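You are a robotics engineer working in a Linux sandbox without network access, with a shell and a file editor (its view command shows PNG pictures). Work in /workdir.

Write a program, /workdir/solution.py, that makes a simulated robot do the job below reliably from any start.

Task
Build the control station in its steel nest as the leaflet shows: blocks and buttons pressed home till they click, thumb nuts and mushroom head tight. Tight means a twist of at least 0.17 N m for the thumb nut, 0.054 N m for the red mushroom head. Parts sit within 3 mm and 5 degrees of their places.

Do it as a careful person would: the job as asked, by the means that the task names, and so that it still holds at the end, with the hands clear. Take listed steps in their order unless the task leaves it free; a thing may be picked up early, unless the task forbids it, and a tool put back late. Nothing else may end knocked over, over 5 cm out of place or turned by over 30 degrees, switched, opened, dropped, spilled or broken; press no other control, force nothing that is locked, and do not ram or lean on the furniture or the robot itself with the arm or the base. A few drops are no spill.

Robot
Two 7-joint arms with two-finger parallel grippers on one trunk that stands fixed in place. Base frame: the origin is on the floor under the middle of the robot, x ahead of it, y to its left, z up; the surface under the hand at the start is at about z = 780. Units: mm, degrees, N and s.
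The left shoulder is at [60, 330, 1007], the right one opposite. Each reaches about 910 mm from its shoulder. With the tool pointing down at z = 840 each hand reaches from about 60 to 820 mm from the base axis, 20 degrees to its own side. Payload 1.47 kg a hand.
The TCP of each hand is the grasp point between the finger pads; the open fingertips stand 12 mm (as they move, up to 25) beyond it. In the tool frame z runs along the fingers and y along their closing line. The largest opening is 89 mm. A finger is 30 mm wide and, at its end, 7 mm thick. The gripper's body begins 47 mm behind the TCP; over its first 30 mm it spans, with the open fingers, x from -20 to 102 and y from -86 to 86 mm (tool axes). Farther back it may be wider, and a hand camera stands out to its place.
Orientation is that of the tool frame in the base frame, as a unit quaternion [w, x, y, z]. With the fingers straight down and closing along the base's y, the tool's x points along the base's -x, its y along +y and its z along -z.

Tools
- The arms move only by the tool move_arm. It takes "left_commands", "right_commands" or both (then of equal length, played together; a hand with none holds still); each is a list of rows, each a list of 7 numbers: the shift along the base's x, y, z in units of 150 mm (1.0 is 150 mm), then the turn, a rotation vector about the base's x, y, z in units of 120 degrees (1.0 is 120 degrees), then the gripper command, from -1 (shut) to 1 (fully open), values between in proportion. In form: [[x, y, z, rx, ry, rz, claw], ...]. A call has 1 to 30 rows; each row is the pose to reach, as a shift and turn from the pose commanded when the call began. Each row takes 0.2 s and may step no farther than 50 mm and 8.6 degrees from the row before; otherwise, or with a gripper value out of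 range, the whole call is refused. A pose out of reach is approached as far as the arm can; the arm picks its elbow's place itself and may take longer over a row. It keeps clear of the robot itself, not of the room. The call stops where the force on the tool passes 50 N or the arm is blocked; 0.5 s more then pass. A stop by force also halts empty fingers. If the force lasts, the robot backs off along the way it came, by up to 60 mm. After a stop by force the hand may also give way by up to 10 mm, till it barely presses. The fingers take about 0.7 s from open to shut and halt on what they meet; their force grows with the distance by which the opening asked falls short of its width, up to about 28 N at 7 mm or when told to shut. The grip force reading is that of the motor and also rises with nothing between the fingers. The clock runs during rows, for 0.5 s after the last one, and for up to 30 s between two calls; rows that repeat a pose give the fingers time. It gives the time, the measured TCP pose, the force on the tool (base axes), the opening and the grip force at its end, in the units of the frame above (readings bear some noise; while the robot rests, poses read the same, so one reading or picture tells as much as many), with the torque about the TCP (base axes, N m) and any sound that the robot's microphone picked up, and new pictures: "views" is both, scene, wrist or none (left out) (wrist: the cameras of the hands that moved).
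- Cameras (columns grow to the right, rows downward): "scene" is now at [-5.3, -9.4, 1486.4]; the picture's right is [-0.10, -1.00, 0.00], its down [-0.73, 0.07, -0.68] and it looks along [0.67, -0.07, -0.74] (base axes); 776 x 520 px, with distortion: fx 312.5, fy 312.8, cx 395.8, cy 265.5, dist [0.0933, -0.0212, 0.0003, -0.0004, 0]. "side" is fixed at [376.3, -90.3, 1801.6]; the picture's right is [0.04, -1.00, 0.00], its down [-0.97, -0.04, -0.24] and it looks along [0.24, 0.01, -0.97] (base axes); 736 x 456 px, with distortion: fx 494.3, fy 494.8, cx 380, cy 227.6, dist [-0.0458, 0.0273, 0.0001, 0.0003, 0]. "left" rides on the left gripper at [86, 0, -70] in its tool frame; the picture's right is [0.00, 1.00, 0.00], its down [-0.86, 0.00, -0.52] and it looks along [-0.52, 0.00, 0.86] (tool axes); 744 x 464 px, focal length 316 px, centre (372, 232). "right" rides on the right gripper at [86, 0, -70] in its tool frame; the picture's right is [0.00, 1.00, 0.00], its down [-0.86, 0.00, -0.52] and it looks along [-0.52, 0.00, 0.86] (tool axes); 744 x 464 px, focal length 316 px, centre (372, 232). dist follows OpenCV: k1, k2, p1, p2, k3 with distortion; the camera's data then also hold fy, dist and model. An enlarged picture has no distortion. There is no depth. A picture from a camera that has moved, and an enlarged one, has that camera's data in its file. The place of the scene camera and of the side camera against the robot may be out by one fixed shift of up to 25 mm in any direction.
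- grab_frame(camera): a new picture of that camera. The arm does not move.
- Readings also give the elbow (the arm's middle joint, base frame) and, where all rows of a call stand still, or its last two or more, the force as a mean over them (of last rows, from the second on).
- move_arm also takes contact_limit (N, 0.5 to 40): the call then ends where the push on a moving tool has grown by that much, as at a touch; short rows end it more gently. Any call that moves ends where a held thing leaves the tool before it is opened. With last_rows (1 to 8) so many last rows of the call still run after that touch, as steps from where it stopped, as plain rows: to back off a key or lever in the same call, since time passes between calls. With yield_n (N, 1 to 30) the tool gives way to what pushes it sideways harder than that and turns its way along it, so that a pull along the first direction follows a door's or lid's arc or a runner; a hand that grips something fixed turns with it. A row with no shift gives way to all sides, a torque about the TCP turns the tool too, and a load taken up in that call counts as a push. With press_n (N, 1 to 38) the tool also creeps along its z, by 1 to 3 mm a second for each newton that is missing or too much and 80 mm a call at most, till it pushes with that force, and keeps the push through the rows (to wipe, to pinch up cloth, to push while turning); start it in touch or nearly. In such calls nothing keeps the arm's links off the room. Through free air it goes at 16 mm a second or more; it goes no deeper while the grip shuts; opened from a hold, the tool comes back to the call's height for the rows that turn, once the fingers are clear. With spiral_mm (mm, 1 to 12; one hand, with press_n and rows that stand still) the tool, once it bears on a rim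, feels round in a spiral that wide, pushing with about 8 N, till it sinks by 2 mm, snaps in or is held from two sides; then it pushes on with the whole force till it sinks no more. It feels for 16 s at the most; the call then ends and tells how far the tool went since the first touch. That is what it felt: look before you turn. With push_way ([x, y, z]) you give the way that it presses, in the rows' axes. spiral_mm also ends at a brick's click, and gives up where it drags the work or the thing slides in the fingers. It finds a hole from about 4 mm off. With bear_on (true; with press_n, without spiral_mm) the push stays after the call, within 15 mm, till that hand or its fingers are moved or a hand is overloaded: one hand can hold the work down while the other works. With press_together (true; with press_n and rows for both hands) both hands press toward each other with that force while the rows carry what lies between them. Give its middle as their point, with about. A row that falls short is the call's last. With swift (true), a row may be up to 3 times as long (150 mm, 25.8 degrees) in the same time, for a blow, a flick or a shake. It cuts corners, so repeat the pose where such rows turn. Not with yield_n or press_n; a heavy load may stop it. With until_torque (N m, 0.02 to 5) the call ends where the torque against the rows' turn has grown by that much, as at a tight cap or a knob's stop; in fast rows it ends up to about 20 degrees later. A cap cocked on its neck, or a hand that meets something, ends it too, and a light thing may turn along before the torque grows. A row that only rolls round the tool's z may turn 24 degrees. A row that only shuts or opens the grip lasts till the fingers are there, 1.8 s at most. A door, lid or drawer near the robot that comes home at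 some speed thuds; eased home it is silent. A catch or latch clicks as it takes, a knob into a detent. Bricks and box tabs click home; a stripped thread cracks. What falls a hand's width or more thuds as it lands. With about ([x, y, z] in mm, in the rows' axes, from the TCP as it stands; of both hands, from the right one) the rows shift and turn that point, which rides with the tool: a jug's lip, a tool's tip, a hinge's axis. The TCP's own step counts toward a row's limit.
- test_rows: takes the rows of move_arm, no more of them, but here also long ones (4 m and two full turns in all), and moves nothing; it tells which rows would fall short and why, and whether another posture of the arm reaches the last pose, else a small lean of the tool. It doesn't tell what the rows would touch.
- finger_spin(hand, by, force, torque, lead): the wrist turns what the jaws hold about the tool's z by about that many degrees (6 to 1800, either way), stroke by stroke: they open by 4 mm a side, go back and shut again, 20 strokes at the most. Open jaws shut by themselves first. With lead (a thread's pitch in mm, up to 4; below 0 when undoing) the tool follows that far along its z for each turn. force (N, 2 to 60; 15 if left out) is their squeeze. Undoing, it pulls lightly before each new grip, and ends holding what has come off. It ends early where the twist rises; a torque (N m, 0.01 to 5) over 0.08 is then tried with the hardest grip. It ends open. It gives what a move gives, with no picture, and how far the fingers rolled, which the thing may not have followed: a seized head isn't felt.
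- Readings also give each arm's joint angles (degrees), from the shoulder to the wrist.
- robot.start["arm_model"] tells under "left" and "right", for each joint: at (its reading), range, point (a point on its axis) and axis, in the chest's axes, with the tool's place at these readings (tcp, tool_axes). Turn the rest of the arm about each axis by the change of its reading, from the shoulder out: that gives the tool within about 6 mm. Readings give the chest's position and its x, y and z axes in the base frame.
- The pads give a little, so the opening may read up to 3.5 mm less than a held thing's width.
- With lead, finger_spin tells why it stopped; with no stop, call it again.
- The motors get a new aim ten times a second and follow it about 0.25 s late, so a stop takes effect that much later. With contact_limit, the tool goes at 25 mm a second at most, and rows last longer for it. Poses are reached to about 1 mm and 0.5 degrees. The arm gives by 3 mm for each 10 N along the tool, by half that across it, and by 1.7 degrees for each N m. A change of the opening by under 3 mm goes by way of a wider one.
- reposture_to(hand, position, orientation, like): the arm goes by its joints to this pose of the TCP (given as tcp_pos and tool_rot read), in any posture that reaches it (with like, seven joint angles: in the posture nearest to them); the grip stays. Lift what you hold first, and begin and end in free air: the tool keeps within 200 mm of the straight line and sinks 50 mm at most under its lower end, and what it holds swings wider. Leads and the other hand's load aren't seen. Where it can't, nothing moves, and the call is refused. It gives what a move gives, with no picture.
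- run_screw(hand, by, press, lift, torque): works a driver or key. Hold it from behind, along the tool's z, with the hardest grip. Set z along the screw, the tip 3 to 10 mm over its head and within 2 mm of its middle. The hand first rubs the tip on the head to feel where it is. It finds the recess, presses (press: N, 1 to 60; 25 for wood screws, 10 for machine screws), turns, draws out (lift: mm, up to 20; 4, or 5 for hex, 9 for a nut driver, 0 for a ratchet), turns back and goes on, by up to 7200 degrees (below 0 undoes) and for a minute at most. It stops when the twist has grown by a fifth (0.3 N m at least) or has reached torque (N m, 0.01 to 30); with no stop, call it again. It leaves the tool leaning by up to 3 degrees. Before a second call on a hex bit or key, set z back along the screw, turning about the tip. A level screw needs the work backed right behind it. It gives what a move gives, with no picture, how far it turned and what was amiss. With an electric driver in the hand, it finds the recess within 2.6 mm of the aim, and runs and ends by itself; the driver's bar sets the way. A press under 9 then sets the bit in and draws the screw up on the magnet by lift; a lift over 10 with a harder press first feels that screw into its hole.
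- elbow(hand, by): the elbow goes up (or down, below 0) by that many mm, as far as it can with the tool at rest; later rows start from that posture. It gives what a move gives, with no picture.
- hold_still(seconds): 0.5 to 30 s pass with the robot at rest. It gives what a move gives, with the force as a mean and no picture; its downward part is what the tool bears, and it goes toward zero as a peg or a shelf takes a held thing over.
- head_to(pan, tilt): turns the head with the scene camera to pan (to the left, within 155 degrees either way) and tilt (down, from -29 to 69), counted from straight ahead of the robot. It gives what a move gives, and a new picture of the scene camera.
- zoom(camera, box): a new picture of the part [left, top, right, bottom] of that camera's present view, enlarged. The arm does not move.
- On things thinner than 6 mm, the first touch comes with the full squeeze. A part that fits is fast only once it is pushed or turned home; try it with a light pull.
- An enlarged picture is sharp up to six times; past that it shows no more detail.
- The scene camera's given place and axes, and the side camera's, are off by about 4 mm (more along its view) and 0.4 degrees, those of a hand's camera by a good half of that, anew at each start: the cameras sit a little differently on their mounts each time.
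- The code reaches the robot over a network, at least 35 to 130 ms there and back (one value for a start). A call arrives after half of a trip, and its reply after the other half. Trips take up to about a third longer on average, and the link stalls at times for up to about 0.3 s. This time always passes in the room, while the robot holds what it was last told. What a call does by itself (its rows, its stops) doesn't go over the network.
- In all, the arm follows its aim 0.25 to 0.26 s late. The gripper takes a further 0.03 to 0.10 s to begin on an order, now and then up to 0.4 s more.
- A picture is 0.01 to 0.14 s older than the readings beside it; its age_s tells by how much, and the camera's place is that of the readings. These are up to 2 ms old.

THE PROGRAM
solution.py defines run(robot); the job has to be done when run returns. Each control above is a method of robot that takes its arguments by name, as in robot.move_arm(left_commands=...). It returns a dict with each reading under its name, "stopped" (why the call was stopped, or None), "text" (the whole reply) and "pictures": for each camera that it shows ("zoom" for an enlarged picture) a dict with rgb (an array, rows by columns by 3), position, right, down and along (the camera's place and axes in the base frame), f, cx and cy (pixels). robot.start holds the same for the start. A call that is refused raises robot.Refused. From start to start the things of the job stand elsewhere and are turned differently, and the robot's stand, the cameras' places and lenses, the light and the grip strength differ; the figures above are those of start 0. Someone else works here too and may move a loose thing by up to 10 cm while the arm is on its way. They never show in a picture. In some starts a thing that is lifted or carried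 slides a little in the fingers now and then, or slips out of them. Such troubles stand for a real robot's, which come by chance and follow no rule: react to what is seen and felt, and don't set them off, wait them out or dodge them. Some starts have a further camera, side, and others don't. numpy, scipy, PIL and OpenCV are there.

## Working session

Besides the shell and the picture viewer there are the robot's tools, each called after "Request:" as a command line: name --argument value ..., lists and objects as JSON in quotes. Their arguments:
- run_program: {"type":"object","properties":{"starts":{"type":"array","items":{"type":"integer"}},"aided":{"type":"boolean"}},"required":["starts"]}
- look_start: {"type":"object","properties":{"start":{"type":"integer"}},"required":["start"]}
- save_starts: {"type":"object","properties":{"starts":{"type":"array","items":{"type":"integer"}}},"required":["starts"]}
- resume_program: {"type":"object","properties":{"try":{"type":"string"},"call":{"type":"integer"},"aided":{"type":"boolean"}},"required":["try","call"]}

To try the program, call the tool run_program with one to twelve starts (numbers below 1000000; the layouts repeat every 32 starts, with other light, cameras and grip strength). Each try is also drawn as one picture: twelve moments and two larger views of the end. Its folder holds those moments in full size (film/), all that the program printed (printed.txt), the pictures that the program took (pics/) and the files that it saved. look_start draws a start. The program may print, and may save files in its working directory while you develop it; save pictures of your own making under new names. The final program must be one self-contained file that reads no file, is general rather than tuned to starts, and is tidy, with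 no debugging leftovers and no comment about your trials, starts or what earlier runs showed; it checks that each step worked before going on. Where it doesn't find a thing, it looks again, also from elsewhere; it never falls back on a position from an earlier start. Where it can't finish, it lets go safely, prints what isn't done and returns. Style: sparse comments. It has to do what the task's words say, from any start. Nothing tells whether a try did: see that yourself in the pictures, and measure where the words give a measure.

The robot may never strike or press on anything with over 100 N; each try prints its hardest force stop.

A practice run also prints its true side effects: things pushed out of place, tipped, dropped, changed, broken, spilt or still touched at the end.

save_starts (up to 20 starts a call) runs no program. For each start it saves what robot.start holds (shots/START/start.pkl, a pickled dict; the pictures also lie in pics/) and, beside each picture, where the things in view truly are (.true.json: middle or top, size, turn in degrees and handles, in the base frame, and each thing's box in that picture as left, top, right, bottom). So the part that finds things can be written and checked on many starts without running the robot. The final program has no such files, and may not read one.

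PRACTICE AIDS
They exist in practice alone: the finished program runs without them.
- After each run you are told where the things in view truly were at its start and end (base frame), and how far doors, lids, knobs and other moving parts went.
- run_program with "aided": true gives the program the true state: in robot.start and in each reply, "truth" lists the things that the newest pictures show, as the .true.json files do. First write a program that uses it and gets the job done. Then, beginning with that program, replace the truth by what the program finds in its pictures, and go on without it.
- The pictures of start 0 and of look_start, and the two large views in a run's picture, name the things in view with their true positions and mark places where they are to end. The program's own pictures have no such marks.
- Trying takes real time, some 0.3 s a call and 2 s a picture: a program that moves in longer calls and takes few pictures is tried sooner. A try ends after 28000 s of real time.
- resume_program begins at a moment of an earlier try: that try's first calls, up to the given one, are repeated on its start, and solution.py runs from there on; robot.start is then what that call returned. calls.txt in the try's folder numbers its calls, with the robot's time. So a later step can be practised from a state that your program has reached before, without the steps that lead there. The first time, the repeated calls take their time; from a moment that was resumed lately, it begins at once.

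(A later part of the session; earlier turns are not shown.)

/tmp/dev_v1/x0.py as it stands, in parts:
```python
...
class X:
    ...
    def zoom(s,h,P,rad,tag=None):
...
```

```bash
cd /workdir; C='s/\[ *[0-9]* c/[/; s/\.0\b//g; s/  */ /g'; for s in 2; do echo "=== $s"; awk '/VARIANT actuator/{f=1} /PLAN mush/{f=0} f' runs/018_start$s/log.txt | grep '  X \|  T \|RECL\|heard' | sed "$C" | cut -c1-170; done
```

```text
=== 2
[301] X first push 3 [0.5 0.4 1.4] F [ 0. -0.4 2.9] T [ 0. -0.03 0.01] w 28.4 
[302] > move_arm ['heard: snap']
[302] X first push 4.5 [0.1 0.1 0.5] F [-1.4 -2.4 3.9] T [ 0.02 0.01 -0.02] w 28.4 SNAP
[303] X relax [0.1 0.1 0.5] F [ 0.1 -0.8 1.7] T [ 0.04 -0.03 0.01] w 28.4 
[304] T on box [484 15] 790 y-174 t0 | cover [485 14] 820 y-174 t0 | tuator [443 10] 832 y-165 t0 | m head [ 662 -413] 784 y106 t0 |
[305] X twist 1 [-0. 0.4 0.5] F [-0.4 -0.9 2.3] T [0.04 0.02 0.04] w 28.4 
[306] X twist 2 [-0.1 0.2 0.4] F [0.4 2.4 2.4] T [0.01 0.03 0.11] w 28.4 
[307] X twist 3 [-0.2 0. 0.5] F [0.4 1.8 3.3] T [0. 0.06 0.05] w 28.4 
[308] X twist 4 [-0.2 0.4 0.4] F [-0.5 1.9 2.4] T [-0.06 -0.01 0.11] w 28.4 
[309] X twist 5 [-0.2 0.4 0.5] F [-0.5 3.1 2.9] T [0. 0.02 0.08] w 28.4 
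[310] X twist 6 [-0. 0.8 0.6] F [0.8 3. 3.2] T [0.08 0.01 0.08] w 28.4 
[311] X twist 7 [-0. 1.2 0.6] F [0.2 3.6 2.5] T [0.06 0. 0.09] w 28.4 
[312] X twist 8 [-0. 1.7 0.7] F [0.1 4.1 2.2] T [ 0.14 -0.03 0.11] w 28.4 
[313] X twist 9 [-0. 1.8 0.8] F [0.5 4. 2.6] T [0.22 0.04 0.14] w 28.4 
[314] X twist 10 [-0. 2.1 0.8] F [1.9 4.5 0.9] T [ 0.2 -0.01 0.15] w 28.4 
[315] T on box [483 14] 790 y-174 t0 | cover [484 13] 820 y-174 t0 | tuator [442 9] 832 y180 t0 | m head [ 662 -413] 784 y106 t0 |
[316] X back [ 0.6 -0.4 0.4] F [1.3 0.9 2.1] T [-0.03 -0.03 -0.03] w 28.4 
[317] X across 1 [ 0.6 -0.4 0.4] F [1. 0.4 2.7] T [ 0.01 -0.05 -0.03] w 28.4 
[318] X across 2 [ 0.6 -0.4 0.4] F [-0.9 1. 2.5] T [-0.01 -0.03 -0.01] w 28.4 
[319] X across 3 [ 0.6 -0.6 0.5] F [-1.1 1.9 1.9] T [ 0.06 -0.03 -0.04] w 28.4 
[320] X across 4 [ 1. -1. 0.8] F [0.6 4.2 2.4] T [ 0.12 0.01 -0.03] w 28.4 
[321] X across 5 [ 1. -1. 0.8] F [0. 3.1 2.2] T [ 0.14 0. -0.03] w 28.4 
[322] X across 6 [ 1. -1.3 0.8] F [-0.1 3.5 2.1] T [ 0.17 -0.05 0.01] w 28.4 
[323] T on box [483 14] 790 y-174 t0 | cover [484 13] 820 y-174 t0 | tuator [442 9] 832 y-175 t0 | m head [ 662 -413] 784 y106 t0 |
[324] X back [ 0.9 -0.6 0.6] F [2.1 0.2 3.1] T [-0.04 -0.03 0.06] w 28.4 
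[325] X along 1 [ 0.9 -0.6 0.6] F [1.2 0.1 2.8] T [-0.02 -0.05 0.01] w 28.4 
[326] X along 2 [ 0.5 -0.7 0.6] F [2.2 0.4 1.5] T [ 0.01 -0.1 0.02] w 28.4 
[327] X along 3 [ 0.4 -0.8 0.4] F [5.1 1.8 0.1] T [ 0.02 -0.09 0.04] w 28.4 
[328] X along 4 [ 0.4 -0.9 0.4] F [ 5.4 1.1 -0.4] T [ 0.01 -0.07 0.06] w 28.4 
[329] X along 5 [ 0.3 -0.9 0.5] F [5.9 2. 0.9] T [ 0. -0.13 0.04] w 28.4 
[330] X along 6 [ 0.3 -0.9 0.5] F [6.1 0.6 1.4] T [-0.03 -0.14 0.07] w 28.4 
[331] T on box [483 14] 790 y-174 t0 | cover [484 14] 820 y-174 t0 | tuator [442 9] 832 y-175 t0 | m head [ 662 -413] 784 y106 t0 |
[332] X back [ 0.5 -0.8 0.4] F [1.2 1.2 2.9] T [-0.01 -0.06 -0.01] w 28.4 
[333] X pull 1 [ 0.5 -0.8 0.4] F [1.1 1.1 0.4] T [ 0.01 -0.05 -0.01] w 28.4 
[334] X pull 2 [ 0.5 -0.8 0.4] F [-0.9 1.3 0.3] T [ 0.02 -0.06 -0.01] w 28.4 
[335] X pull 3 [ 0.6 -0.8 0.5] F [ 0.7 1.5 -1.6] T [-0.01 -0.01 0.01] w 28.4 
[336] X pull 4 [ 0.6 -0.8 0.6] F [ 0.2 0.3 -2.6] T [0. 0.04 0.01] w 28.4 
[337] X pull 5 [ 0.7 -0.7 1.5] F [ 0.6 0.8 -3.6] T [ 0.02 0.08 -0.05] w 28.4 
[338] X pull 6 [ 0.8 -0.6 1.6] F [ 1.7 0. -3.1] T [ 0.01 0.04 -0.02] w 28.4 
[339] X pull 7 [ 0.8 -0.6 1.6] F [ 0.1 -0.9 -3.6] T [ 0.05 0.05 -0.03] w 28.4 
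[340] X pull 8 [ 0.9 -0.6 2.6] F [ 0.4 0.4 -2.5] T [-0.02 0.07 0. ] w 28.4 
[341] X pull 9 [ 0.6 -0.8 3.8] F [ 2. 1.7 -3.2] T [0.02 0. 0. ] w 28.4 
[342] X pull 10 [ 0.6 -0.8 3.8] F [ 2.7 0.2 -1.4] T [-0.04 -0.06 -0.01] w 28.4 
[343] T on box [483 14] 793 y-174 t0 | cover [484 14] 823 y-174 t0 | tuator [442 9] 836 y-175 t0 | m head [ 662 -413] 784 y106 t0 |
[344] X back [ 0.4 -0.3 0.3] F [-0.4 -0.6 1.5] T [-0.03 0.01 0.03] w 28.4 
[345] T on box [483 14] 790 y-174 t0 | cover [484 14] 820 y-174 t0 | tuator [442 10] 832 y-175 t0 | m head [ 662 -413] 784 y106 t0 |
```

```bash
cd /workdir; C='s/\[ *[0-9]* c/[/; s/\.0\b//g; s/  */ /g'; for s in 1 2 3 4; do echo "=== $s"; grep 'POP\|SNAP\|RECL\|VARIANT\|TROUBLE' runs/018_start$s/log.txt | sed "$C" | cut -c1-130; done
```

```text
=== 1
[100] TROUBLE it sits badly in the fingers
[334] VARIANT actuator
[336] X first push 4.5 [0.2 0.6 0.6] F [-1.3 -1.7 3.4] T [0.01 0.12 0.02] w 28.2 SNAP
[396] VARIANT 1
[407] X turn [ 0.4 -0.5 7.2] F [0.4 1.7 4.2] T [ 0.05 -0.08 0. ] w 39.9 POP 
[407] POPPED light p4
[427] RECLICK FAILED
=== 2
[300] VARIANT actuator
[302] X first push 4.5 [0.1 0.1 0.5] F [-1.4 -2.4 3.9] T [ 0.02 0.01 -0.02] w 28.4 SNAP
[363] VARIANT 2
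[374] X hard p4 yield gripped [0.3 0.5 7.4] F [-0.5 -0.8 2.3] T [ 0. 0. -0.02] w 39.6 POP 
[375] POPPED hard p4 yield
[395] RECLICK FAILED
=== 3
[302] VARIANT actuator
[303] X first push 3 [-0.1 0.1 0.1] F [-1.1 -0.8 2.6] T [0.07 0.16 0.04] w 28.5 SNAP
[363] VARIANT 3
[374] X turn [ 0.8 -0.5 6.5] F [ 0. 0.5 -0.7] T [0.09 0. 0.02] w 39.3 POP 
[374] POPPED feather
[394] RECLICK FAILED
=== 4
[297] VARIANT actuator
[298] X first push 3 [-0.1 0.2 0.6] F [-0.6 0.4 0.5] T [0.07 0.07 0.01] w 28.8 SNAP
[358] VARIANT 4
[370] X turn [0.7 0.9 6. ] F [-0.1 0. 5.6] T [0. 0.1 0.04] w 39.9 POP 
[370] POPPED hard p8
[390] RECLICK FAILED
```

```bash
cd /workdir; C='s/\[ *[0-9]* c/[/; s/\.0\b//g; s/  */ /g; s/on box.*| tuator/act/'; for s in 2; do echo "=== $s"; awk '/VARIANT [0-9]/{f=1} f' runs/018_start$s/log.txt | grep '  X \|  T \|RECL\|heard' | grep -v relax | sed "$C" | cut -c1-120 | head -100; done
```

```text
=== 2
[364] T act [442 10] 832 y-175 t0 | m head [442 9] 873 y-143 t1 |
[365] X low [ 0.4 -0.5 11.9] F [ 0.7 -0.2 0.5] T [-0.01 0.01 -0.01] w 39.7 
[366] X open [ 0.4 -0.5 11.9] F [ 0. -0.1 0.5] T [ 0.01 0.01 -0.01] w 43.2 
[367] T act [442 10] 832 y-175 t0 | m head [442 10] 868 y-147 t0 |
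[374] > move_arm ['heard: pop']
[374] X hard p4 yield gripped [0.3 0.5 7.4] F [-0.5 -0.8 2.3] T [ 0. 0. -0.02] w 39.6 POP 
[375] X pushed [0.4 0.6 7.4] F [-1.4 -1.1 4. ] T [-0.02 0.04 0. ] w 39.6 
[377] X push 14 [1.2 1.3 7.1] F [-3. -2.8 14.6] T [-0.12 0.07 -0.03] w 39.6 
[379] X push 25 [ 2.7 1.9 -4.9] F [-0.5 -2.1 16.1] T [-0.04 0.07 -0.06] w 39.1 
[381] X lift 1.5 [-0.2 0.3 -4.4] F [ 2.1 0.7 -0.2] T [ 0.07 -0.06 0. ] w 39.1 
[382] X push 14 [ 1.6 1.6 -5.3] F [ 0.5 -3.4 14. ] T [-0.03 0.03 -0.01] w 39.1 
[384] X lift 3 [-0.3 0.1 -3.1] F [ 1.5 1.4 -1.5] T [ 0.04 -0.08 -0.01] w 39.1 
[385] X push 14 [ 1.9 1.2 -5.6] F [-1.5 -2.6 13.1] T [-0.02 0.02 -0.01] w 39.1 
[387] X lift 6 [-0.4 0.7 -0.2] F [ 0.2 -0.1 -0.1] T [0.02 0.01 0.06] w 39.6 
[388] X push 14 [ 2.5 2. -5.7] F [-2.1 -2.7 13.7] T [-0.05 0.01 -0.01] w 39.6 
[390] X lift 9 [-0.3 -0.2 2.8] F [ 0.6 -0.3 -0.5] T [ 0.04 0. -0.04] w 39.6 
[391] X push 14 [ 2.3 1.2 -6.1] F [ 0.1 -2.6 14.5] T [-0.01 0.06 -0.02] w 39.6 
[393] X lift 9 [-0.7 0.3 2.6] F [0. 0.2 0.8] T [-0.02 -0.02 -0.01] w 39.6 
[394] X push 25 [ 3.4 1.8 -15.2] F [-0.5 -2.6 17.6] T [-0.01 0.04 -0.02] w 39.3 
[395] RECLICK FAILED
[396] T act [441 9] 832 y-171 t3 | m head [439 10] 867 y-140 t3 |
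[398] T act [442 10] 833 y-175 t0 | m head [442 10] 869 y-144 t0 |
[401] X feather gripped [-0.3 -0.2 6.2] F [-0.6 0.2 -0.7] T [ 0.01 -0.04 0.02] w 39.5 
[402] X turn [-0.3 -0.1 6.3] F [ 0.2 0.3 -0.1] T [ 0.03 -0.02 -0.01] w 39.5 
[403] X turn [-0.3 -0.1 6.3] F [-0.6 -0.1 -0.3] T [ 0. 0. -0.01] w 39.5 
[404] X turn [-0.1 -0.3 6.3] F [ 1.2 -0.1 0.1] T [0. 0.04 0.02] w 39.5 
[405] X turn [-0.2 -0.3 6.4] F [-0.2 -0.2 -0.1] T [-0.03 -0.04 -0.01] w 39.5 
[407] T act [442 9] 833 y-96 t0 | m head [442 9] 869 y-65 t0 |
[411] X hard p15 gripped [ 0. -0.4 6.4] F [ 0.4 -0.4 0.4] T [0.01 0.03 0.03] w 39.6 
[412] X pushed [1.1 1.2 4.7] F [-4.2 -3.4 16.6] T [-0.05 0.09 -0.04] w 39.6 
[413] X turn [0.9 1.3 4.2] F [-3.3 -3.4 15.6] T [-0.12 0.09 0.02] w 39.6 
[414] X turn [1.5 1.3 3.8] F [-1.3 -1.3 14.2] T [-0.07 -0.03 -0.01] w 39.6 
[415] X turn [1.3 0.5 3.6] F [-3.6 -4. 15.6] T [-0.35 0.12 0.01] w 39.6 
[416] X turn [0.6 1.3 3.1] F [-3.2 -1.1 15.1] T [-0.1 0.31 0.01] w 39.6 
[419] T act [443 9] 832 y-97 t0 | m head [443 9] 867 y15 t0 |
[422] X hard gripped [-0.3 -0.2 5. ] F [0.8 0.2 0.1] T [ 0.01 0.05 -0.03] w 39.1 
[423] X turn [-0.4 0.2 5.1] F [-0.1 0.9 -0.9] T [ 0.08 -0.03 0.02] w 39.1 
[424] X turn [0. 0.1 6.2] F [0.5 1.2 1.4] T [ 0.01 -0.03 0.02] w 39.1 
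[425] X turn [-0.1 -0.4 6.4] F [1.2 1.1 3.4] T [ 0.03 -0.09 -0.02] w 39.1 
[426] X turn [-0.3 -0.4 6.3] F [ 0. -1.2 3.2] T [-0.05 -0.02 -0.01] w 39.1 
[428] T act [442 10] 833 y-14 t0 | m head [442 10] 868 y95 t0 |
[431] X hard p8 gripped [0.5 0.6 5.1] F [ 1.1 -0.3 -0.4] T [ 0.05 0. -0.02] w 39.7 
[432] X pushed [0.7 0.8 3.4] F [ 0. -0.6 8.2] T [-0.02 0.03 -0.04] w 39.7 
[433] X turn [0.6 0.5 3.1] F [-2. -2.4 8.7] T [-0.14 0.21 0.02] w 39.7 
[434] X turn [0.2 0.8 2.9] F [-1.8 -0.5 6.2] T [ 0. 0.1 -0.02] w 39.7 
[435] X turn [0.4 0.7 2.6] F [-2.2 -0.6 7.7] T [-0.1 0.03 -0.04] w 39.7 
[436] X turn [0.7 1.2 2.3] F [-0.1 -1.2 8.7] T [-0.08 0.08 0. ] w 39.7 
[439] T act [442 9] 832 y-15 t0 | m head [442 9] 866 y175 t0 |
[442] X light p4 gripped [-0.2 0.2 4.9] F [ 0.1 -0.2 -0.2] T [ 0. 0.01 -0.02] w 39.8 
[443] X pushed [0.2 0.5 4.8] F [-0.4 0.9 2.6] T [0.02 0.03 0.01] w 39.8 
[444] X turn [0.5 0.6 4.5] F [ 0.5 -0.1 4.4] T [-0.01 -0.01 0.03] w 39.8 
[445] X turn [0.1 0.2 4.3] F [-0.5 -0.2 2.2] T [-0.04 -0.07 -0.02] w 39.8 
[446] X turn [0.2 0.2 3.9] F [-0.2 -1.1 3.2] T [-0.07 0.04 0. ] w 39.8 
[447] X turn [0.4 0.2 3.5] F [-0.3 -0.2 3.9] T [ 0. -0.03 -0.03] w 39.8 
[450] T act [443 9] 833 y-28 t0 | m head [443 9] 866 y-104 t0 |
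[454] X hard p4 yield gripped [-0.1 -0. 3.8] F [ 0.4 -0.8 0.2] T [ 0.03 0.01 -0.02] w 39.4 
[455] X pushed [0.3 0.3 2.4] F [ 0. -1.3 2.8] T [0. 0.03 0.03] w 39.4 
[456] X turn [0.2 0.3 2.2] F [1.4 0.2 4.1] T [-0.01 -0.04 0.01] w 39.4 
[457] X turn [ 0.8 -0.1 1.9] F [ 0. -0.9 4.1] T [-0.05 0. 0. ] w 39.4 
[458] X turn [ 0.3 -0. 1.9] F [ 0.7 -0.9 3.3] T [-0.1 0.02 -0.02] w 39.4 
[459] X turn [ 0.5 -0.3 1.7] F [0.5 0.1 3.5] T [-0.06 0.03 0. ] w 39.4 
[462] T act [442 10] 832 y-36 t0 | m head [442 10] 864 y-24 t0 |
[465] X feather gripped [0.2 0.2 3.5] F [ 0.5 -0.9 -1. ] T [ 0.01 -0.03 -0.01] w 39.6 
[466] X turn [ 0.6 -0. 3.3] F [ 0.3 0. -1.1] T [0.04 0.01 0.01] w 39.6 
[467] X turn [0.1 0.1 3.1] F [-0.1 1.1 -0.5] T [-0.01 -0.02 -0.03] w 39.6 
[468] X turn [0.4 0.4 3. ] F [-0.5 1.2 -0.3] T [ 0.01 0.02 -0.01] w 39.6 
[469] X turn [1. 0.4 3. ] F [-0.2 -0.7 -0.4] T [-0.01 -0.01 -0.01] w 39.6 
[471] T act [443 9] 832 y46 t0 | m head [443 9] 864 y57 t0 |
[475] X hard p15 gripped [0.2 0.2 2.9] F [-0.6 0.3 -0.2] T [-0.03 0.01 -0.01] w 39.8 
[476] X pushed [0.9 1.5 2.5] F [-3.9 -2.7 15.2] T [-0.16 0.03 -0.01] w 39.8 
[477] X turn [1.4 1.9 1.8] F [-2.8 -1.5 13.6] T [-0.06 0.01 0.01] w 39.8 
[478] X turn [2. 2. 0.7] F [-0.2 -1.5 13. ] T [0.01 0. 0. ] w 39.8 
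[479] X turn [ 2.2 1.2 -0.3] F [-1.1 -2.6 14. ] T [-0.05 -0.02 -0.03] w 39.8 
[480] X turn [ 1.7 1. -0.7] F [-2.1 -3.2 12.1] T [-0.05 0. 0.05] w 39.8 
[483] T act [442 10] 832 y44 t0 | m head [442 10] 863 y135 t0 |
[486] X hard gripped [-0.3 -0.1 3.4] F [-0.4 0.2 -0.3] T [-0.01 0.02 0.04] w 39.7 
[487] X turn [-0.4 0.3 3.2] F [0.6 1.1 3. ] T [0.01 0.02 0.01] w 39.7 
[488] X turn [0. 0.3 3. ] F [1.2 0.1 0.4] T [ 0.03 -0.02 -0.03] w 39.7 
[489] X turn [-0.2 -0. 3. ] F [0.1 0.3 0.3] T [ 0.06 -0.02 -0.02] w 39.7 
[490] X turn [-0.5 -0. 2.9] F [ 0.4 -0.1 0. ] T [-0.02 0.05 -0.01] w 39.7 
[492] T act [442 10] 832 y-89 t0 | m head [442 10] 862 y-145 t0 |
[495] X hard p8 gripped [ 0.4 -0. 2.4] F [ 0.2 0.1 -0.6] T [0. 0.01 0.02] w 39.4 
[496] X pushed [0.9 0.6 2.3] F [-0.5 -1.6 7.8] T [-0.12 0.03 -0.01] w 39.4 
[497] X turn [0.8 0.4 2.1] F [-1.6 -2.3 8.1] T [-0.15 0.06 -0.04] w 39.4 
[498] X turn [0.3 0.8 2. ] F [-1.4 -0.9 7.5] T [0.01 0.08 0. ] w 39.4 
[499] X turn [0.2 1.2 1.6] F [-2.1 0.1 4.8] T [-0.07 0.05 0.03] w 39.4 
[500] X turn [0.8 1.3 1.7] F [-0.8 0.9 6. ] T [-0.02 0. 0.03] w 39.4 
[503] T act [442 9] 832 y-91 t0 | m head [442 9] 861 y-65 t0 |
[507] X light p4 gripped [0.1 0.4 2.7] F [0.8 0.1 0.4] T [-0.01 -0.01 -0.01] w 40 
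[508] X pushed [0.1 0.5 2.6] F [0.9 0.9 3.6] T [-0.01 -0.02 0.01] w 40 
[509] X turn [0.3 0.1 2.1] F [ 0.8 -0.2 3.8] T [-0.02 0.01 0.05] w 40 
[510] X turn [0.1 0.7 2.1] F [-1.2 0.2 3.9] T [0.01 0.03 0.02] w 40 
[511] X turn [0.4 0.5 1.9] F [ 1.2 -0.1 3.8] T [-0.04 -0.01 0. ] w 40 
[512] X turn [0.2 0.5 1.4] F [ 0.6 -1.1 3.6] T [-0.02 0.06 0. ] w 40 
[515] T act [442 9] 832 y-108 t0 | m head [442 9] 860 y15 t0 |
```

```bash
cd /workdir; C='s/\.0\b//g; s/  */ /g; s/on box.*| tuator/act/'; for s in 1 3 4; do echo "=== $s"; awk '/VARIANT [0-9]/{f=1} /POPPED/{f=0} f' runs/018_start$s/log.txt | grep '  X \|  T \|RECL\|heard\|settle' | grep -v relax | sed "$C" | cut -c1-120 ; grep -A2 "RECLICK FAILED" runs/018_start$s/log.txt | grep '  T ' | sed "$C"; done; for s in 3 4; do echo "== $s";  awk '/VARIANT actuator/{f=1} /PLAN mush/{f=0} f' runs/018_start$s/log.txt | grep 'twist 10\|twist 5\|  T \|across 6\|along 6\|pull 6' | sed "$C" | sed 's/| m head.*//' | cut -c1-120; done
```

```text
=== 1
[ 664 c397] T act [574 -13] 832 y43 t0 | m head [574 -14] 873 y0 t2 |
[ 666 c398] X low [-0.1 0.1 11.5] F [ 0.3 0. -0.1] T [0. 0.02 0. ] w 39.5 
[ 667 c399] X open [-0.1 0.1 11.5] F [ 0.8 1.2 -0.3] T [-0.01 0.01 0.02] w 43.2 
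[ 667 c400] T act [574 -13] 832 y43 t0 | m head [574 -13] 868 y0 t0 |
[ 685 c404] settle 1 [ 0.2 -0.1 -0.4] [ 0. 0. -0.]
[ 686 c405] X light p4 gripped [0.1 0.4 7.5] F [-0.2 2.1 1.8] T [0.04 0.01 0.02] w 39.9 
[ 688 c406] X pushed [0.1 0.4 7.5] F [-0.9 2.2 2.9] T [ 0. 0. -0.02] w 39.9 
[ 689 c407] > move_arm ['heard: pop']
[ 689 c407] X turn [ 0.4 -0.5 7.2] F [0.4 1.7 4.2] T [ 0.05 -0.08 0. ] w 39.9 POP 
[ 727 c428] T act [566 -14] 837 y42 t16 | m head [573 -13] 870 y-73 t16 |
[ 728 c430] T act [573 -15] 835 y44 t15 | m head [580 -15] 869 y-71 t15 |
=== 3
[ 588 c364] T act [573 90] 832 y-161 t0 | m head [573 90] 875 y-140 t0 |
[ 589 c365] X low [ 0.3 0.3 10.9] F [-0.3 0. -0.2] T [ 0.01 -0.03 0.05] w 39.6 
[ 590 c366] X open [ 0.3 0.3 10.9] F [-0.3 -0.9 -0.2] T [-0.01 0.01 0. ] w 43.6 
[ 590 c367] T act [573 90] 832 y-161 t0 | m head [573 90] 868 y-139 t0 |
[ 608 c371] settle 1 [-0.1 -0.4 0. ] [-0.1 0.1 0.1]
[ 609 c372] X feather gripped [ 0. -0.3 7.1] F [0.9 0.7 0. ] T [ 0.03 -0.05 -0.01] w 39.9 
[ 610 c373] X turn [-0.7 -0.5 6.9] F [-1.4 1.4 -0.6] T [0.03 0. 0. ] w 39.9 
[ 612 c374] > move_arm ['heard: pop']
[ 612 c374] X turn [ 0.8 -0.5 6.5] F [ 0. 0.5 -0.7] T [0.09 0. 0.02] w 39.3 POP 
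[ 648 c395] T act [571 90] 832 y-160 t2 | m head [570 90] 867 y85 t2 |
[ 650 c397] T act [572 90] 832 y-160 t0 | m head [572 90] 867 y86 t0 |
=== 4
[ 556 c359] T act [450 -15] 832 y-49 t0 | m head [450 -15] 873 y120 t1 |
[ 557 c360] X low [-0.2 -0.4 12.2] F [-0.6 -0.3 0.1] T [-0.03 -0.02 -0.02] w 39.7 
[ 558 c361] X open [-0.2 -0.4 12.2] F [-0.1 0.1 -0.3] T [ 0. -0.03 0. ] w 43.6 
[ 558 c362] T act [450 -15] 832 y-49 t0 | m head [450 -15] 868 y120 t0 |
[ 579 c366] settle 1 [-0.1 0.2 -0.4] [ 0. 0. -0.1]
[ 580 c367] X hard p8 gripped [-0.1 0.3 6.6] F [-0.3 0.6 0.4] T [-0.01 -0.02 0. ] w 39.9 
[ 582 c368] X pushed [0. 0.5 6.5] F [-3.3 -2.8 9.2] T [-0.09 0.11 0.01] w 39.9 
[ 583 c369] X turn [0.1 1. 6.3] F [ 0. -0.1 6.7] T [-0.09 0.16 0.03] w 39.9 
[ 584 c370] > move_arm ['heard: pop']
[ 584 c370] X turn [0.7 0.9 6. ] F [-0.1 0. 5.6] T [0. 0.1 0.04] w 39.9 POP 
[ 620 c391] T act [448 -16] 833 y-50 t2 | m head [447 -16] 868 y-26 t2 |
[ 621 c393] T act [449 -15] 833 y-53 t0 | m head [449 -15] 869 y-29 t0 |
== 3
[ 525 c305] T act [573 91] 832 y-152 t0 
[ 530 c310] X twist 5 [-0.7 -0.2 0.1] F [-0.1 0.8 0.7] T [0.01 0.15 0.02] w 28.5 
[ 535 c315] X twist 10 [-0. -0.3 0.1] F [-1.7 -0.7 0.5] T [-0.05 0.01 0.04] w 28.5 
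[ 535 c316] T act [573 91] 832 y-167 t0 
[ 542 c323] X across 6 [1.3 0.5 0.4] F [-4.2 0.2 2.8] T [ 0.03 0.12 -0.05] w 28.9 
[ 542 c324] T act [574 91] 832 y-161 t0 
[ 549 c331] X along 6 [-0.2 0.1 0.2] F [1.5 5. 1.1] T [ 0.1 -0.07 -0.03] w 28.9 
[ 549 c332] T act [572 90] 832 y-161 t0 
[ 556 c339] X pull 6 [0.3 0.6 1.2] F [ 0.2 0.5 -2.9] T [ 0. -0.01 -0.07] w 28.9 
[ 560 c344] T act [573 91] 835 y-161 t0 
[ 562 c346] T act [573 90] 832 y-161 t0 
== 4
[ 502 c300] T act [449 -15] 832 y-39 t0 
[ 507 c305] X twist 5 [-0.1 0.2 0.6] F [-0.8 -0.3 2. ] T [-0.04 0.04 0.06] w 28.8 
[ 512 c310] X twist 10 [-0.2 0.2 0.6] F [0.4 0.1 0.5] T [-0.01 0.03 0.07] w 28.8 
[ 512 c311] T act [449 -15] 832 y-55 t0 
[ 519 c318] X across 6 [1.6 0.1 0.9] F [-5. -1.7 3.2] T [-0.01 0.27 -0.04] w 28.5 
[ 519 c319] T act [451 -15] 832 y-49 t1 
[ 526 c326] X along 6 [ 0.5 -0.2 0.8] F [0.2 3.9 0.2] T [ 0.02 0. -0.02] w 28.5 
[ 526 c327] T act [450 -16] 832 y-49 t0 
[ 532 c334] X pull 6 [0.5 0.2 2.7] F [-0.1 0. -3.2] T [-0.1 0. -0.01] w 28.5 
[ 536 c339] T act [450 -15] 835 y-49 t0 
[ 537 c341] T act [450 -15] 832 y-49 t0 
```

```bash
cd /workdir; sed -n '/^def mushroom_shape/,/^$/p;/^BUTTONS/,$p' dev/b_shapes.py; grep -n "TROUBLE\|verify\|load \|base \|press\|slide" runs/018_start1/log.txt | head -24 | cut -c1-170
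```

```text
def mushroom_shape():
    s = Shape("mushroom head", symmetry=0)
    s.cone((0, 8.3), (9,), RED, rings=())
    s.cone((8.3, 18.2), (19.9,), RED)
    s.cone((18.2, 22), (19, 6), RED, rings=())
    return s.finish(RED, (ON_SIDE, ON_HEAD))

BUTTONS = {GREEN: button_shape("run button", GREEN, ((10, 21.2), (14.3,), PLAIN, (0, 1)),
                               ((21.2, 25.3), (11.3,), GREEN, (0, 1))),
           BLUE: button_shape("pilot lens", BLUE, ((10, 20), (14.4,), BLACK, (0,)),
                              ((20, 25), (13.1,), BLUE, (0,)), ((25, 29), (13.1, 8.9), BLUE, (0,))),
           RED: button_shape("stop actuator", BLACK, ((10, 24), (14.3,), BLACK, (0, 1)),
                             ((24, 28), (8.9,), RED, (0, 1)), ((28, 37), (4,), PLAIN, (0,)),
                             ((37, 38), (4, 3), PLAIN, (1,)))}
70:[ 177 c97]   load #40 box sc 0.80 [490.1 315.1 784. ] err xy [0.  0.2] foot -0.5 yaw 0.0 tilt 0.0/0
73:[ 182 c100]   load UNCLEAR #41 box sc 0.80 [503.1  24.5 832.6] err xy [0.  0.6] foot 11.3 yaw 0.2 tilt 0.0/0
74:[ 182 c100] TROUBLE it sits badly in the fingers
76:[ 186 c102]   load #42 box sc 0.43 [406.7  89.7 826.2] err xy [-1.5 -0. ] foot -3.1 yaw -0.2 tilt 3.0/1
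92:[ 228 c122]   load #48 box sc 0.87 [412.7  90.  779. ] err xy [-0.3  0.1] foot -1.2 yaw 0.2 tilt 0.0/0
96:[ 234 c125]   load #49 box sc 0.86 [502.3  25.3 832.6] err xy [0.4 0.3] foot -1.5 yaw -0.5 tilt 0.0/0
97:[ 234 c125]   base #49 nest sc 1.00 [571.6  28.3 779.9] err xy [-0.4 -0.7] foot -0.2 yaw 0.6 tilt 0.0/0
99:[ 237 c128]   load #50 box sc 0.86 [570.8  28.  803.3] err xy [-0.1  0.1] foot -0.8 yaw -0.5 tilt 0.0/0
100:[ 237 c128]   base #50 nest sc 0.87 [571.7  28.6 779.9] err xy [-0.3 -0.4] foot -0.2 yaw 0.5 tilt 0.0/0
103:[ 243 c132]   press 3 [ 0.2 -0.4 11. ] -> [-0.2  0.2  2.4] F [-1.2  0.6 -1.3] w 56.0
104:[ 245 c133]   press 8 [-0.2  0.2  2.4] -> [ 0.7  0.8 -1.1] F [-3.1 -0.8  7.1] w 56.0
105:[ 248 c136]   verify #51 box sc 0.65 [572.5  28.8 789.3] err xy [ 0.5 -0.2] foot -0.9 yaw 0.4 tilt 0.1/0
113:[ 264 c144]   load #53 cover sc 0.89 [580.3 315.4 783.8] err xy [0.3 0.4] foot -0.7 yaw 0.2 tilt 0.0/0
116:[ 270 c147]   load #54 cover sc 0.85 [501.6  26.8 866.9] err xy [-0.4  0.8] foot -0.2 yaw 0.3 tilt 0.0/0
117:[ 270 c147]   base #54 box sc 0.89 [572.5  29.1 789.3] err xy [0.5 0.1] foot -0.9 yaw 0.5 tilt 0.1/0
119:[ 272 c150]   load #55 cover sc 0.86 [572.4  29.8 841.5] err xy [0.3 0.8] foot 0.4 yaw 0.4 tilt 0.0/0
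120:[ 272 c150]   base #55 box sc 0.89 [572.5  29.1 789.3] err xy [0.5 0.1] foot -0.9 yaw 0.5 tilt 0.1/0
123:[ 278 c154]   press 3 [-0.2 -0.4 20.2] -> [ 0.3 -0.4 11.3] F [ 0.1 -0.2 -0.4] w 56.0
124:[ 280 c155]   press 8 [ 0.3 -0.4 11.3] -> [ 0.9 -0.7  0.4] F [-0.8 -0.2  7.7] w 56.0
125:[ 283 c158]   verify #56 cover sc 0.84 [573.5  28.2 819.5] err xy [0.5 0.2] foot -0.6 yaw 0.4 tilt 0.1/0
132:[ 294 c164]   load #58 thumb nut sc 0.90 [472.   10.6 779.8] err xy [0.1 0.7] foot -0.2 yaw 0.0 tilt 0.0/1
135:[ 298 c167]   load #59 thumb nut sc 0.90 [555.6  81.  882.1] err xy [-0.4  0. ] foot 0.1 yaw 0.0 tilt 0.0/0
136:[ 298 c167]   base #59 cover sc 0.77 [572.9  28.  819.5] err xy [-0.1 -0. ] foot -0.6 yaw 0.4 tilt 0.1/0
138:[ 300 c170]   load #60 thumb nut sc 0.91 [569.2 107.5 860.5] err xy [0.2 0.5] foot -0.5 yaw 0.0 tilt 0.0/0
```

```bash
cd /workdir; sed -n '303,318p' runs/018_start3/calls.txt | cut -c1-260; for s in 1 2 3 4; do grep heard runs/018_start$s/log.txt | tr -s ' ' | tr '\n' ' '; echo; done; grep -l pop runs/01*/log.txt; for f in runs/014*/log.txt runs/013*/log.txt; do grep -B6 -A3 "heard: pop" $f | cut -c1-150 | head -14; done | head -50
```

```text
303 522.6 s move_arm
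304 524.8 s move_arm
305 524.9 s zoom
306 525.9 s move_arm
307 526.9 s move_arm
308 527.9 s move_arm
309 528.8 s move_arm
310 529.8 s move_arm
311 530.8 s move_arm
312 531.8 s move_arm
313 532.8 s move_arm
314 533.8 s move_arm
315 534.7 s move_arm
316 534.8 s zoom
317 535.8 s move_arm
318 536.8 s move_arm
[ 598 c336] > move_arm ['heard: snap'] [ 689 c407] > move_arm ['heard: pop'] 
[ 507 c302] > move_arm ['heard: snap'] [ 593 c374] > move_arm ['heard: pop'] 
[ 523 c303] > move_arm ['heard: snap'] [ 612 c374] > move_arm ['heard: pop'] 
[ 500 c298] > move_arm ['heard: snap'] [ 584 c370] > move_arm ['heard: pop'] 
runs/014_start0/log.txt
runs/014_start3/log.txt
runs/014_start4/log.txt
runs/016_start0/log.txt
runs/016_start1/log.txt
runs/016_start2/log.txt
runs/016_start3/log.txt
runs/016_start4/log.txt
runs/016_start7/log.txt
runs/016_start9/log.txt
runs/018_start1/log.txt
runs/018_start2/log.txt
runs/018_start3/log.txt
runs/018_start4/log.txt
[ 956 c521]   slide 3 [-0.2 -0.1  7.6] -> [-0.1 -0.1  7.6] F [-0.5 -1.5  2.5] w 39.9
[ 957 c522]   slide 3 [-0.1 -0.1  7.6] -> [-0.1 -0.   7.6] F [0.  0.2 3.1] w 39.9
[ 958 c523]   slide 3 [-0.1 -0.   7.6] -> [-0.1 -0.   7.6] F [-0.1  0.3  2.4] w 39.9
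[ 960 c524]   slide 3 [-0.1 -0.   7.6] -> [-0.1 -0.   7.6] F [-0.3 -0.1  3.8] w 39.9
[ 961 c525]   slide 3 [-0.1 -0.   7.6] -> [-0.1 -0.   7.6] F [-0.6  0.2  2.2] w 39.9
[ 962 c526]   slide 3 [-0.1 -0.   7.6] -> [-0.1 -0.   7.6] F [-0.5 -1.   3. ] w 39.9
[ 963 c527]    > move_arm ['heard: pop']
[ 963 c528]   load #114 mushroom head sc 0.82 [689.8 -62.7 876.3] err xy [-0.2  0.3] foot -0.8 yaw 0.0 tilt 0.0/0
[ 963 c528]   base #114 stop actuator sc 0.89 [689.9 -62.9 831.4] err xy [-0.1  0.1] foot -9.6 yaw 0.0 tilt 0.1/0
[ 963 c528]       moved [ 0.16 -0.3   0.  ]
[1252 c765]   base #148 stop actuator sc 0.95 [573.2  92.3 831.7] err xy [ 0.2 -0.7] foot -0.3 yaw 0.0 tilt 0.1/0
[1252 c765]       moved [ 0.42  0.3  -0.  ]
[1255 c768]   load #149 mushroom head sc 0.78 [572.5  91.9 874.5] err xy [-0.5 -0. ] foot -0.5 yaw 0.0 tilt 0.0/1
[1255 c768]   base #149 stop actuator sc 0.91 [573.1  92.3 831.7] err xy [ 0.1 -0.7] foot -0.3 yaw 0.0 tilt 0.1/0
[1255 c768]       moved [0.3  0.34 0.  ]
[1258 c771]   settle 3 [-0.4 -0.2 -0.1] [-0.   0.2  0. ]
[1260 c772]    > move_arm ['heard: pop']
[1260 c772]   press 3 [-0.5 -0.2 12.9] -> [ 0.  -0.4  7.4] F [-0.5  0.9  2.9] w 39.5
[1261 c773]   slide 3 [ 0.  -0.4  7.4] -> [0.1 0.1 7.4] F [ 0.7 -1.1  2. ] w 39.5
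[1262 c774]   slide 3 [0.1 0.1 7.4] -> [0.  0.  7.5] F [ 0.  -0.3  3.2] w 39.5
[ 742 c442]   base #103 stop actuator sc 0.94 [449.5 -14.  831.6] err xy [-0.5 -0.1] foot -0.4 yaw 0.0 tilt 0.1/0
[ 742 c442]       moved [-0.32  0.28  0.  ]
[ 745 c445]   load #104 mushroom head sc 0.74 [449.5 -15.4 874.4] err xy [-0.5 -0.4] foot 0.4 yaw 0.0 tilt 0.0/1
[ 745 c445]   base #104 stop actuator sc 0.90 [449.6 -14.1 831.6] err xy [-0.4 -0.1] foot -0.4 yaw 0.0 tilt 0.1/0
[ 745 c445]       moved [-0.25  0.21  0.  ]
[ 746 c446]   settle 1 [-0.   0.3 -0.2] [ 0.1 -0.   0.2]
[ 748 c447]    > move_arm ['heard: pop']
[ 748 c447]   press 3 [ 0.   0.3 12.8] -> [ 0.4 -0.2  7.5] F [-0.4  0.2  3.4] w 39.7
[ 749 c448]   slide 3 [ 0.4 -0.2  7.5] -> [ 0.5 -0.1  7.5] F [ 0.1 -0.4  3.4] w 39.7
[ 750 c449]   slide 3 [ 0.5 -0.1  7.5] -> [0.1 0.  7.5] F [ 0.8 -0.8  2. ] w 39.7
```

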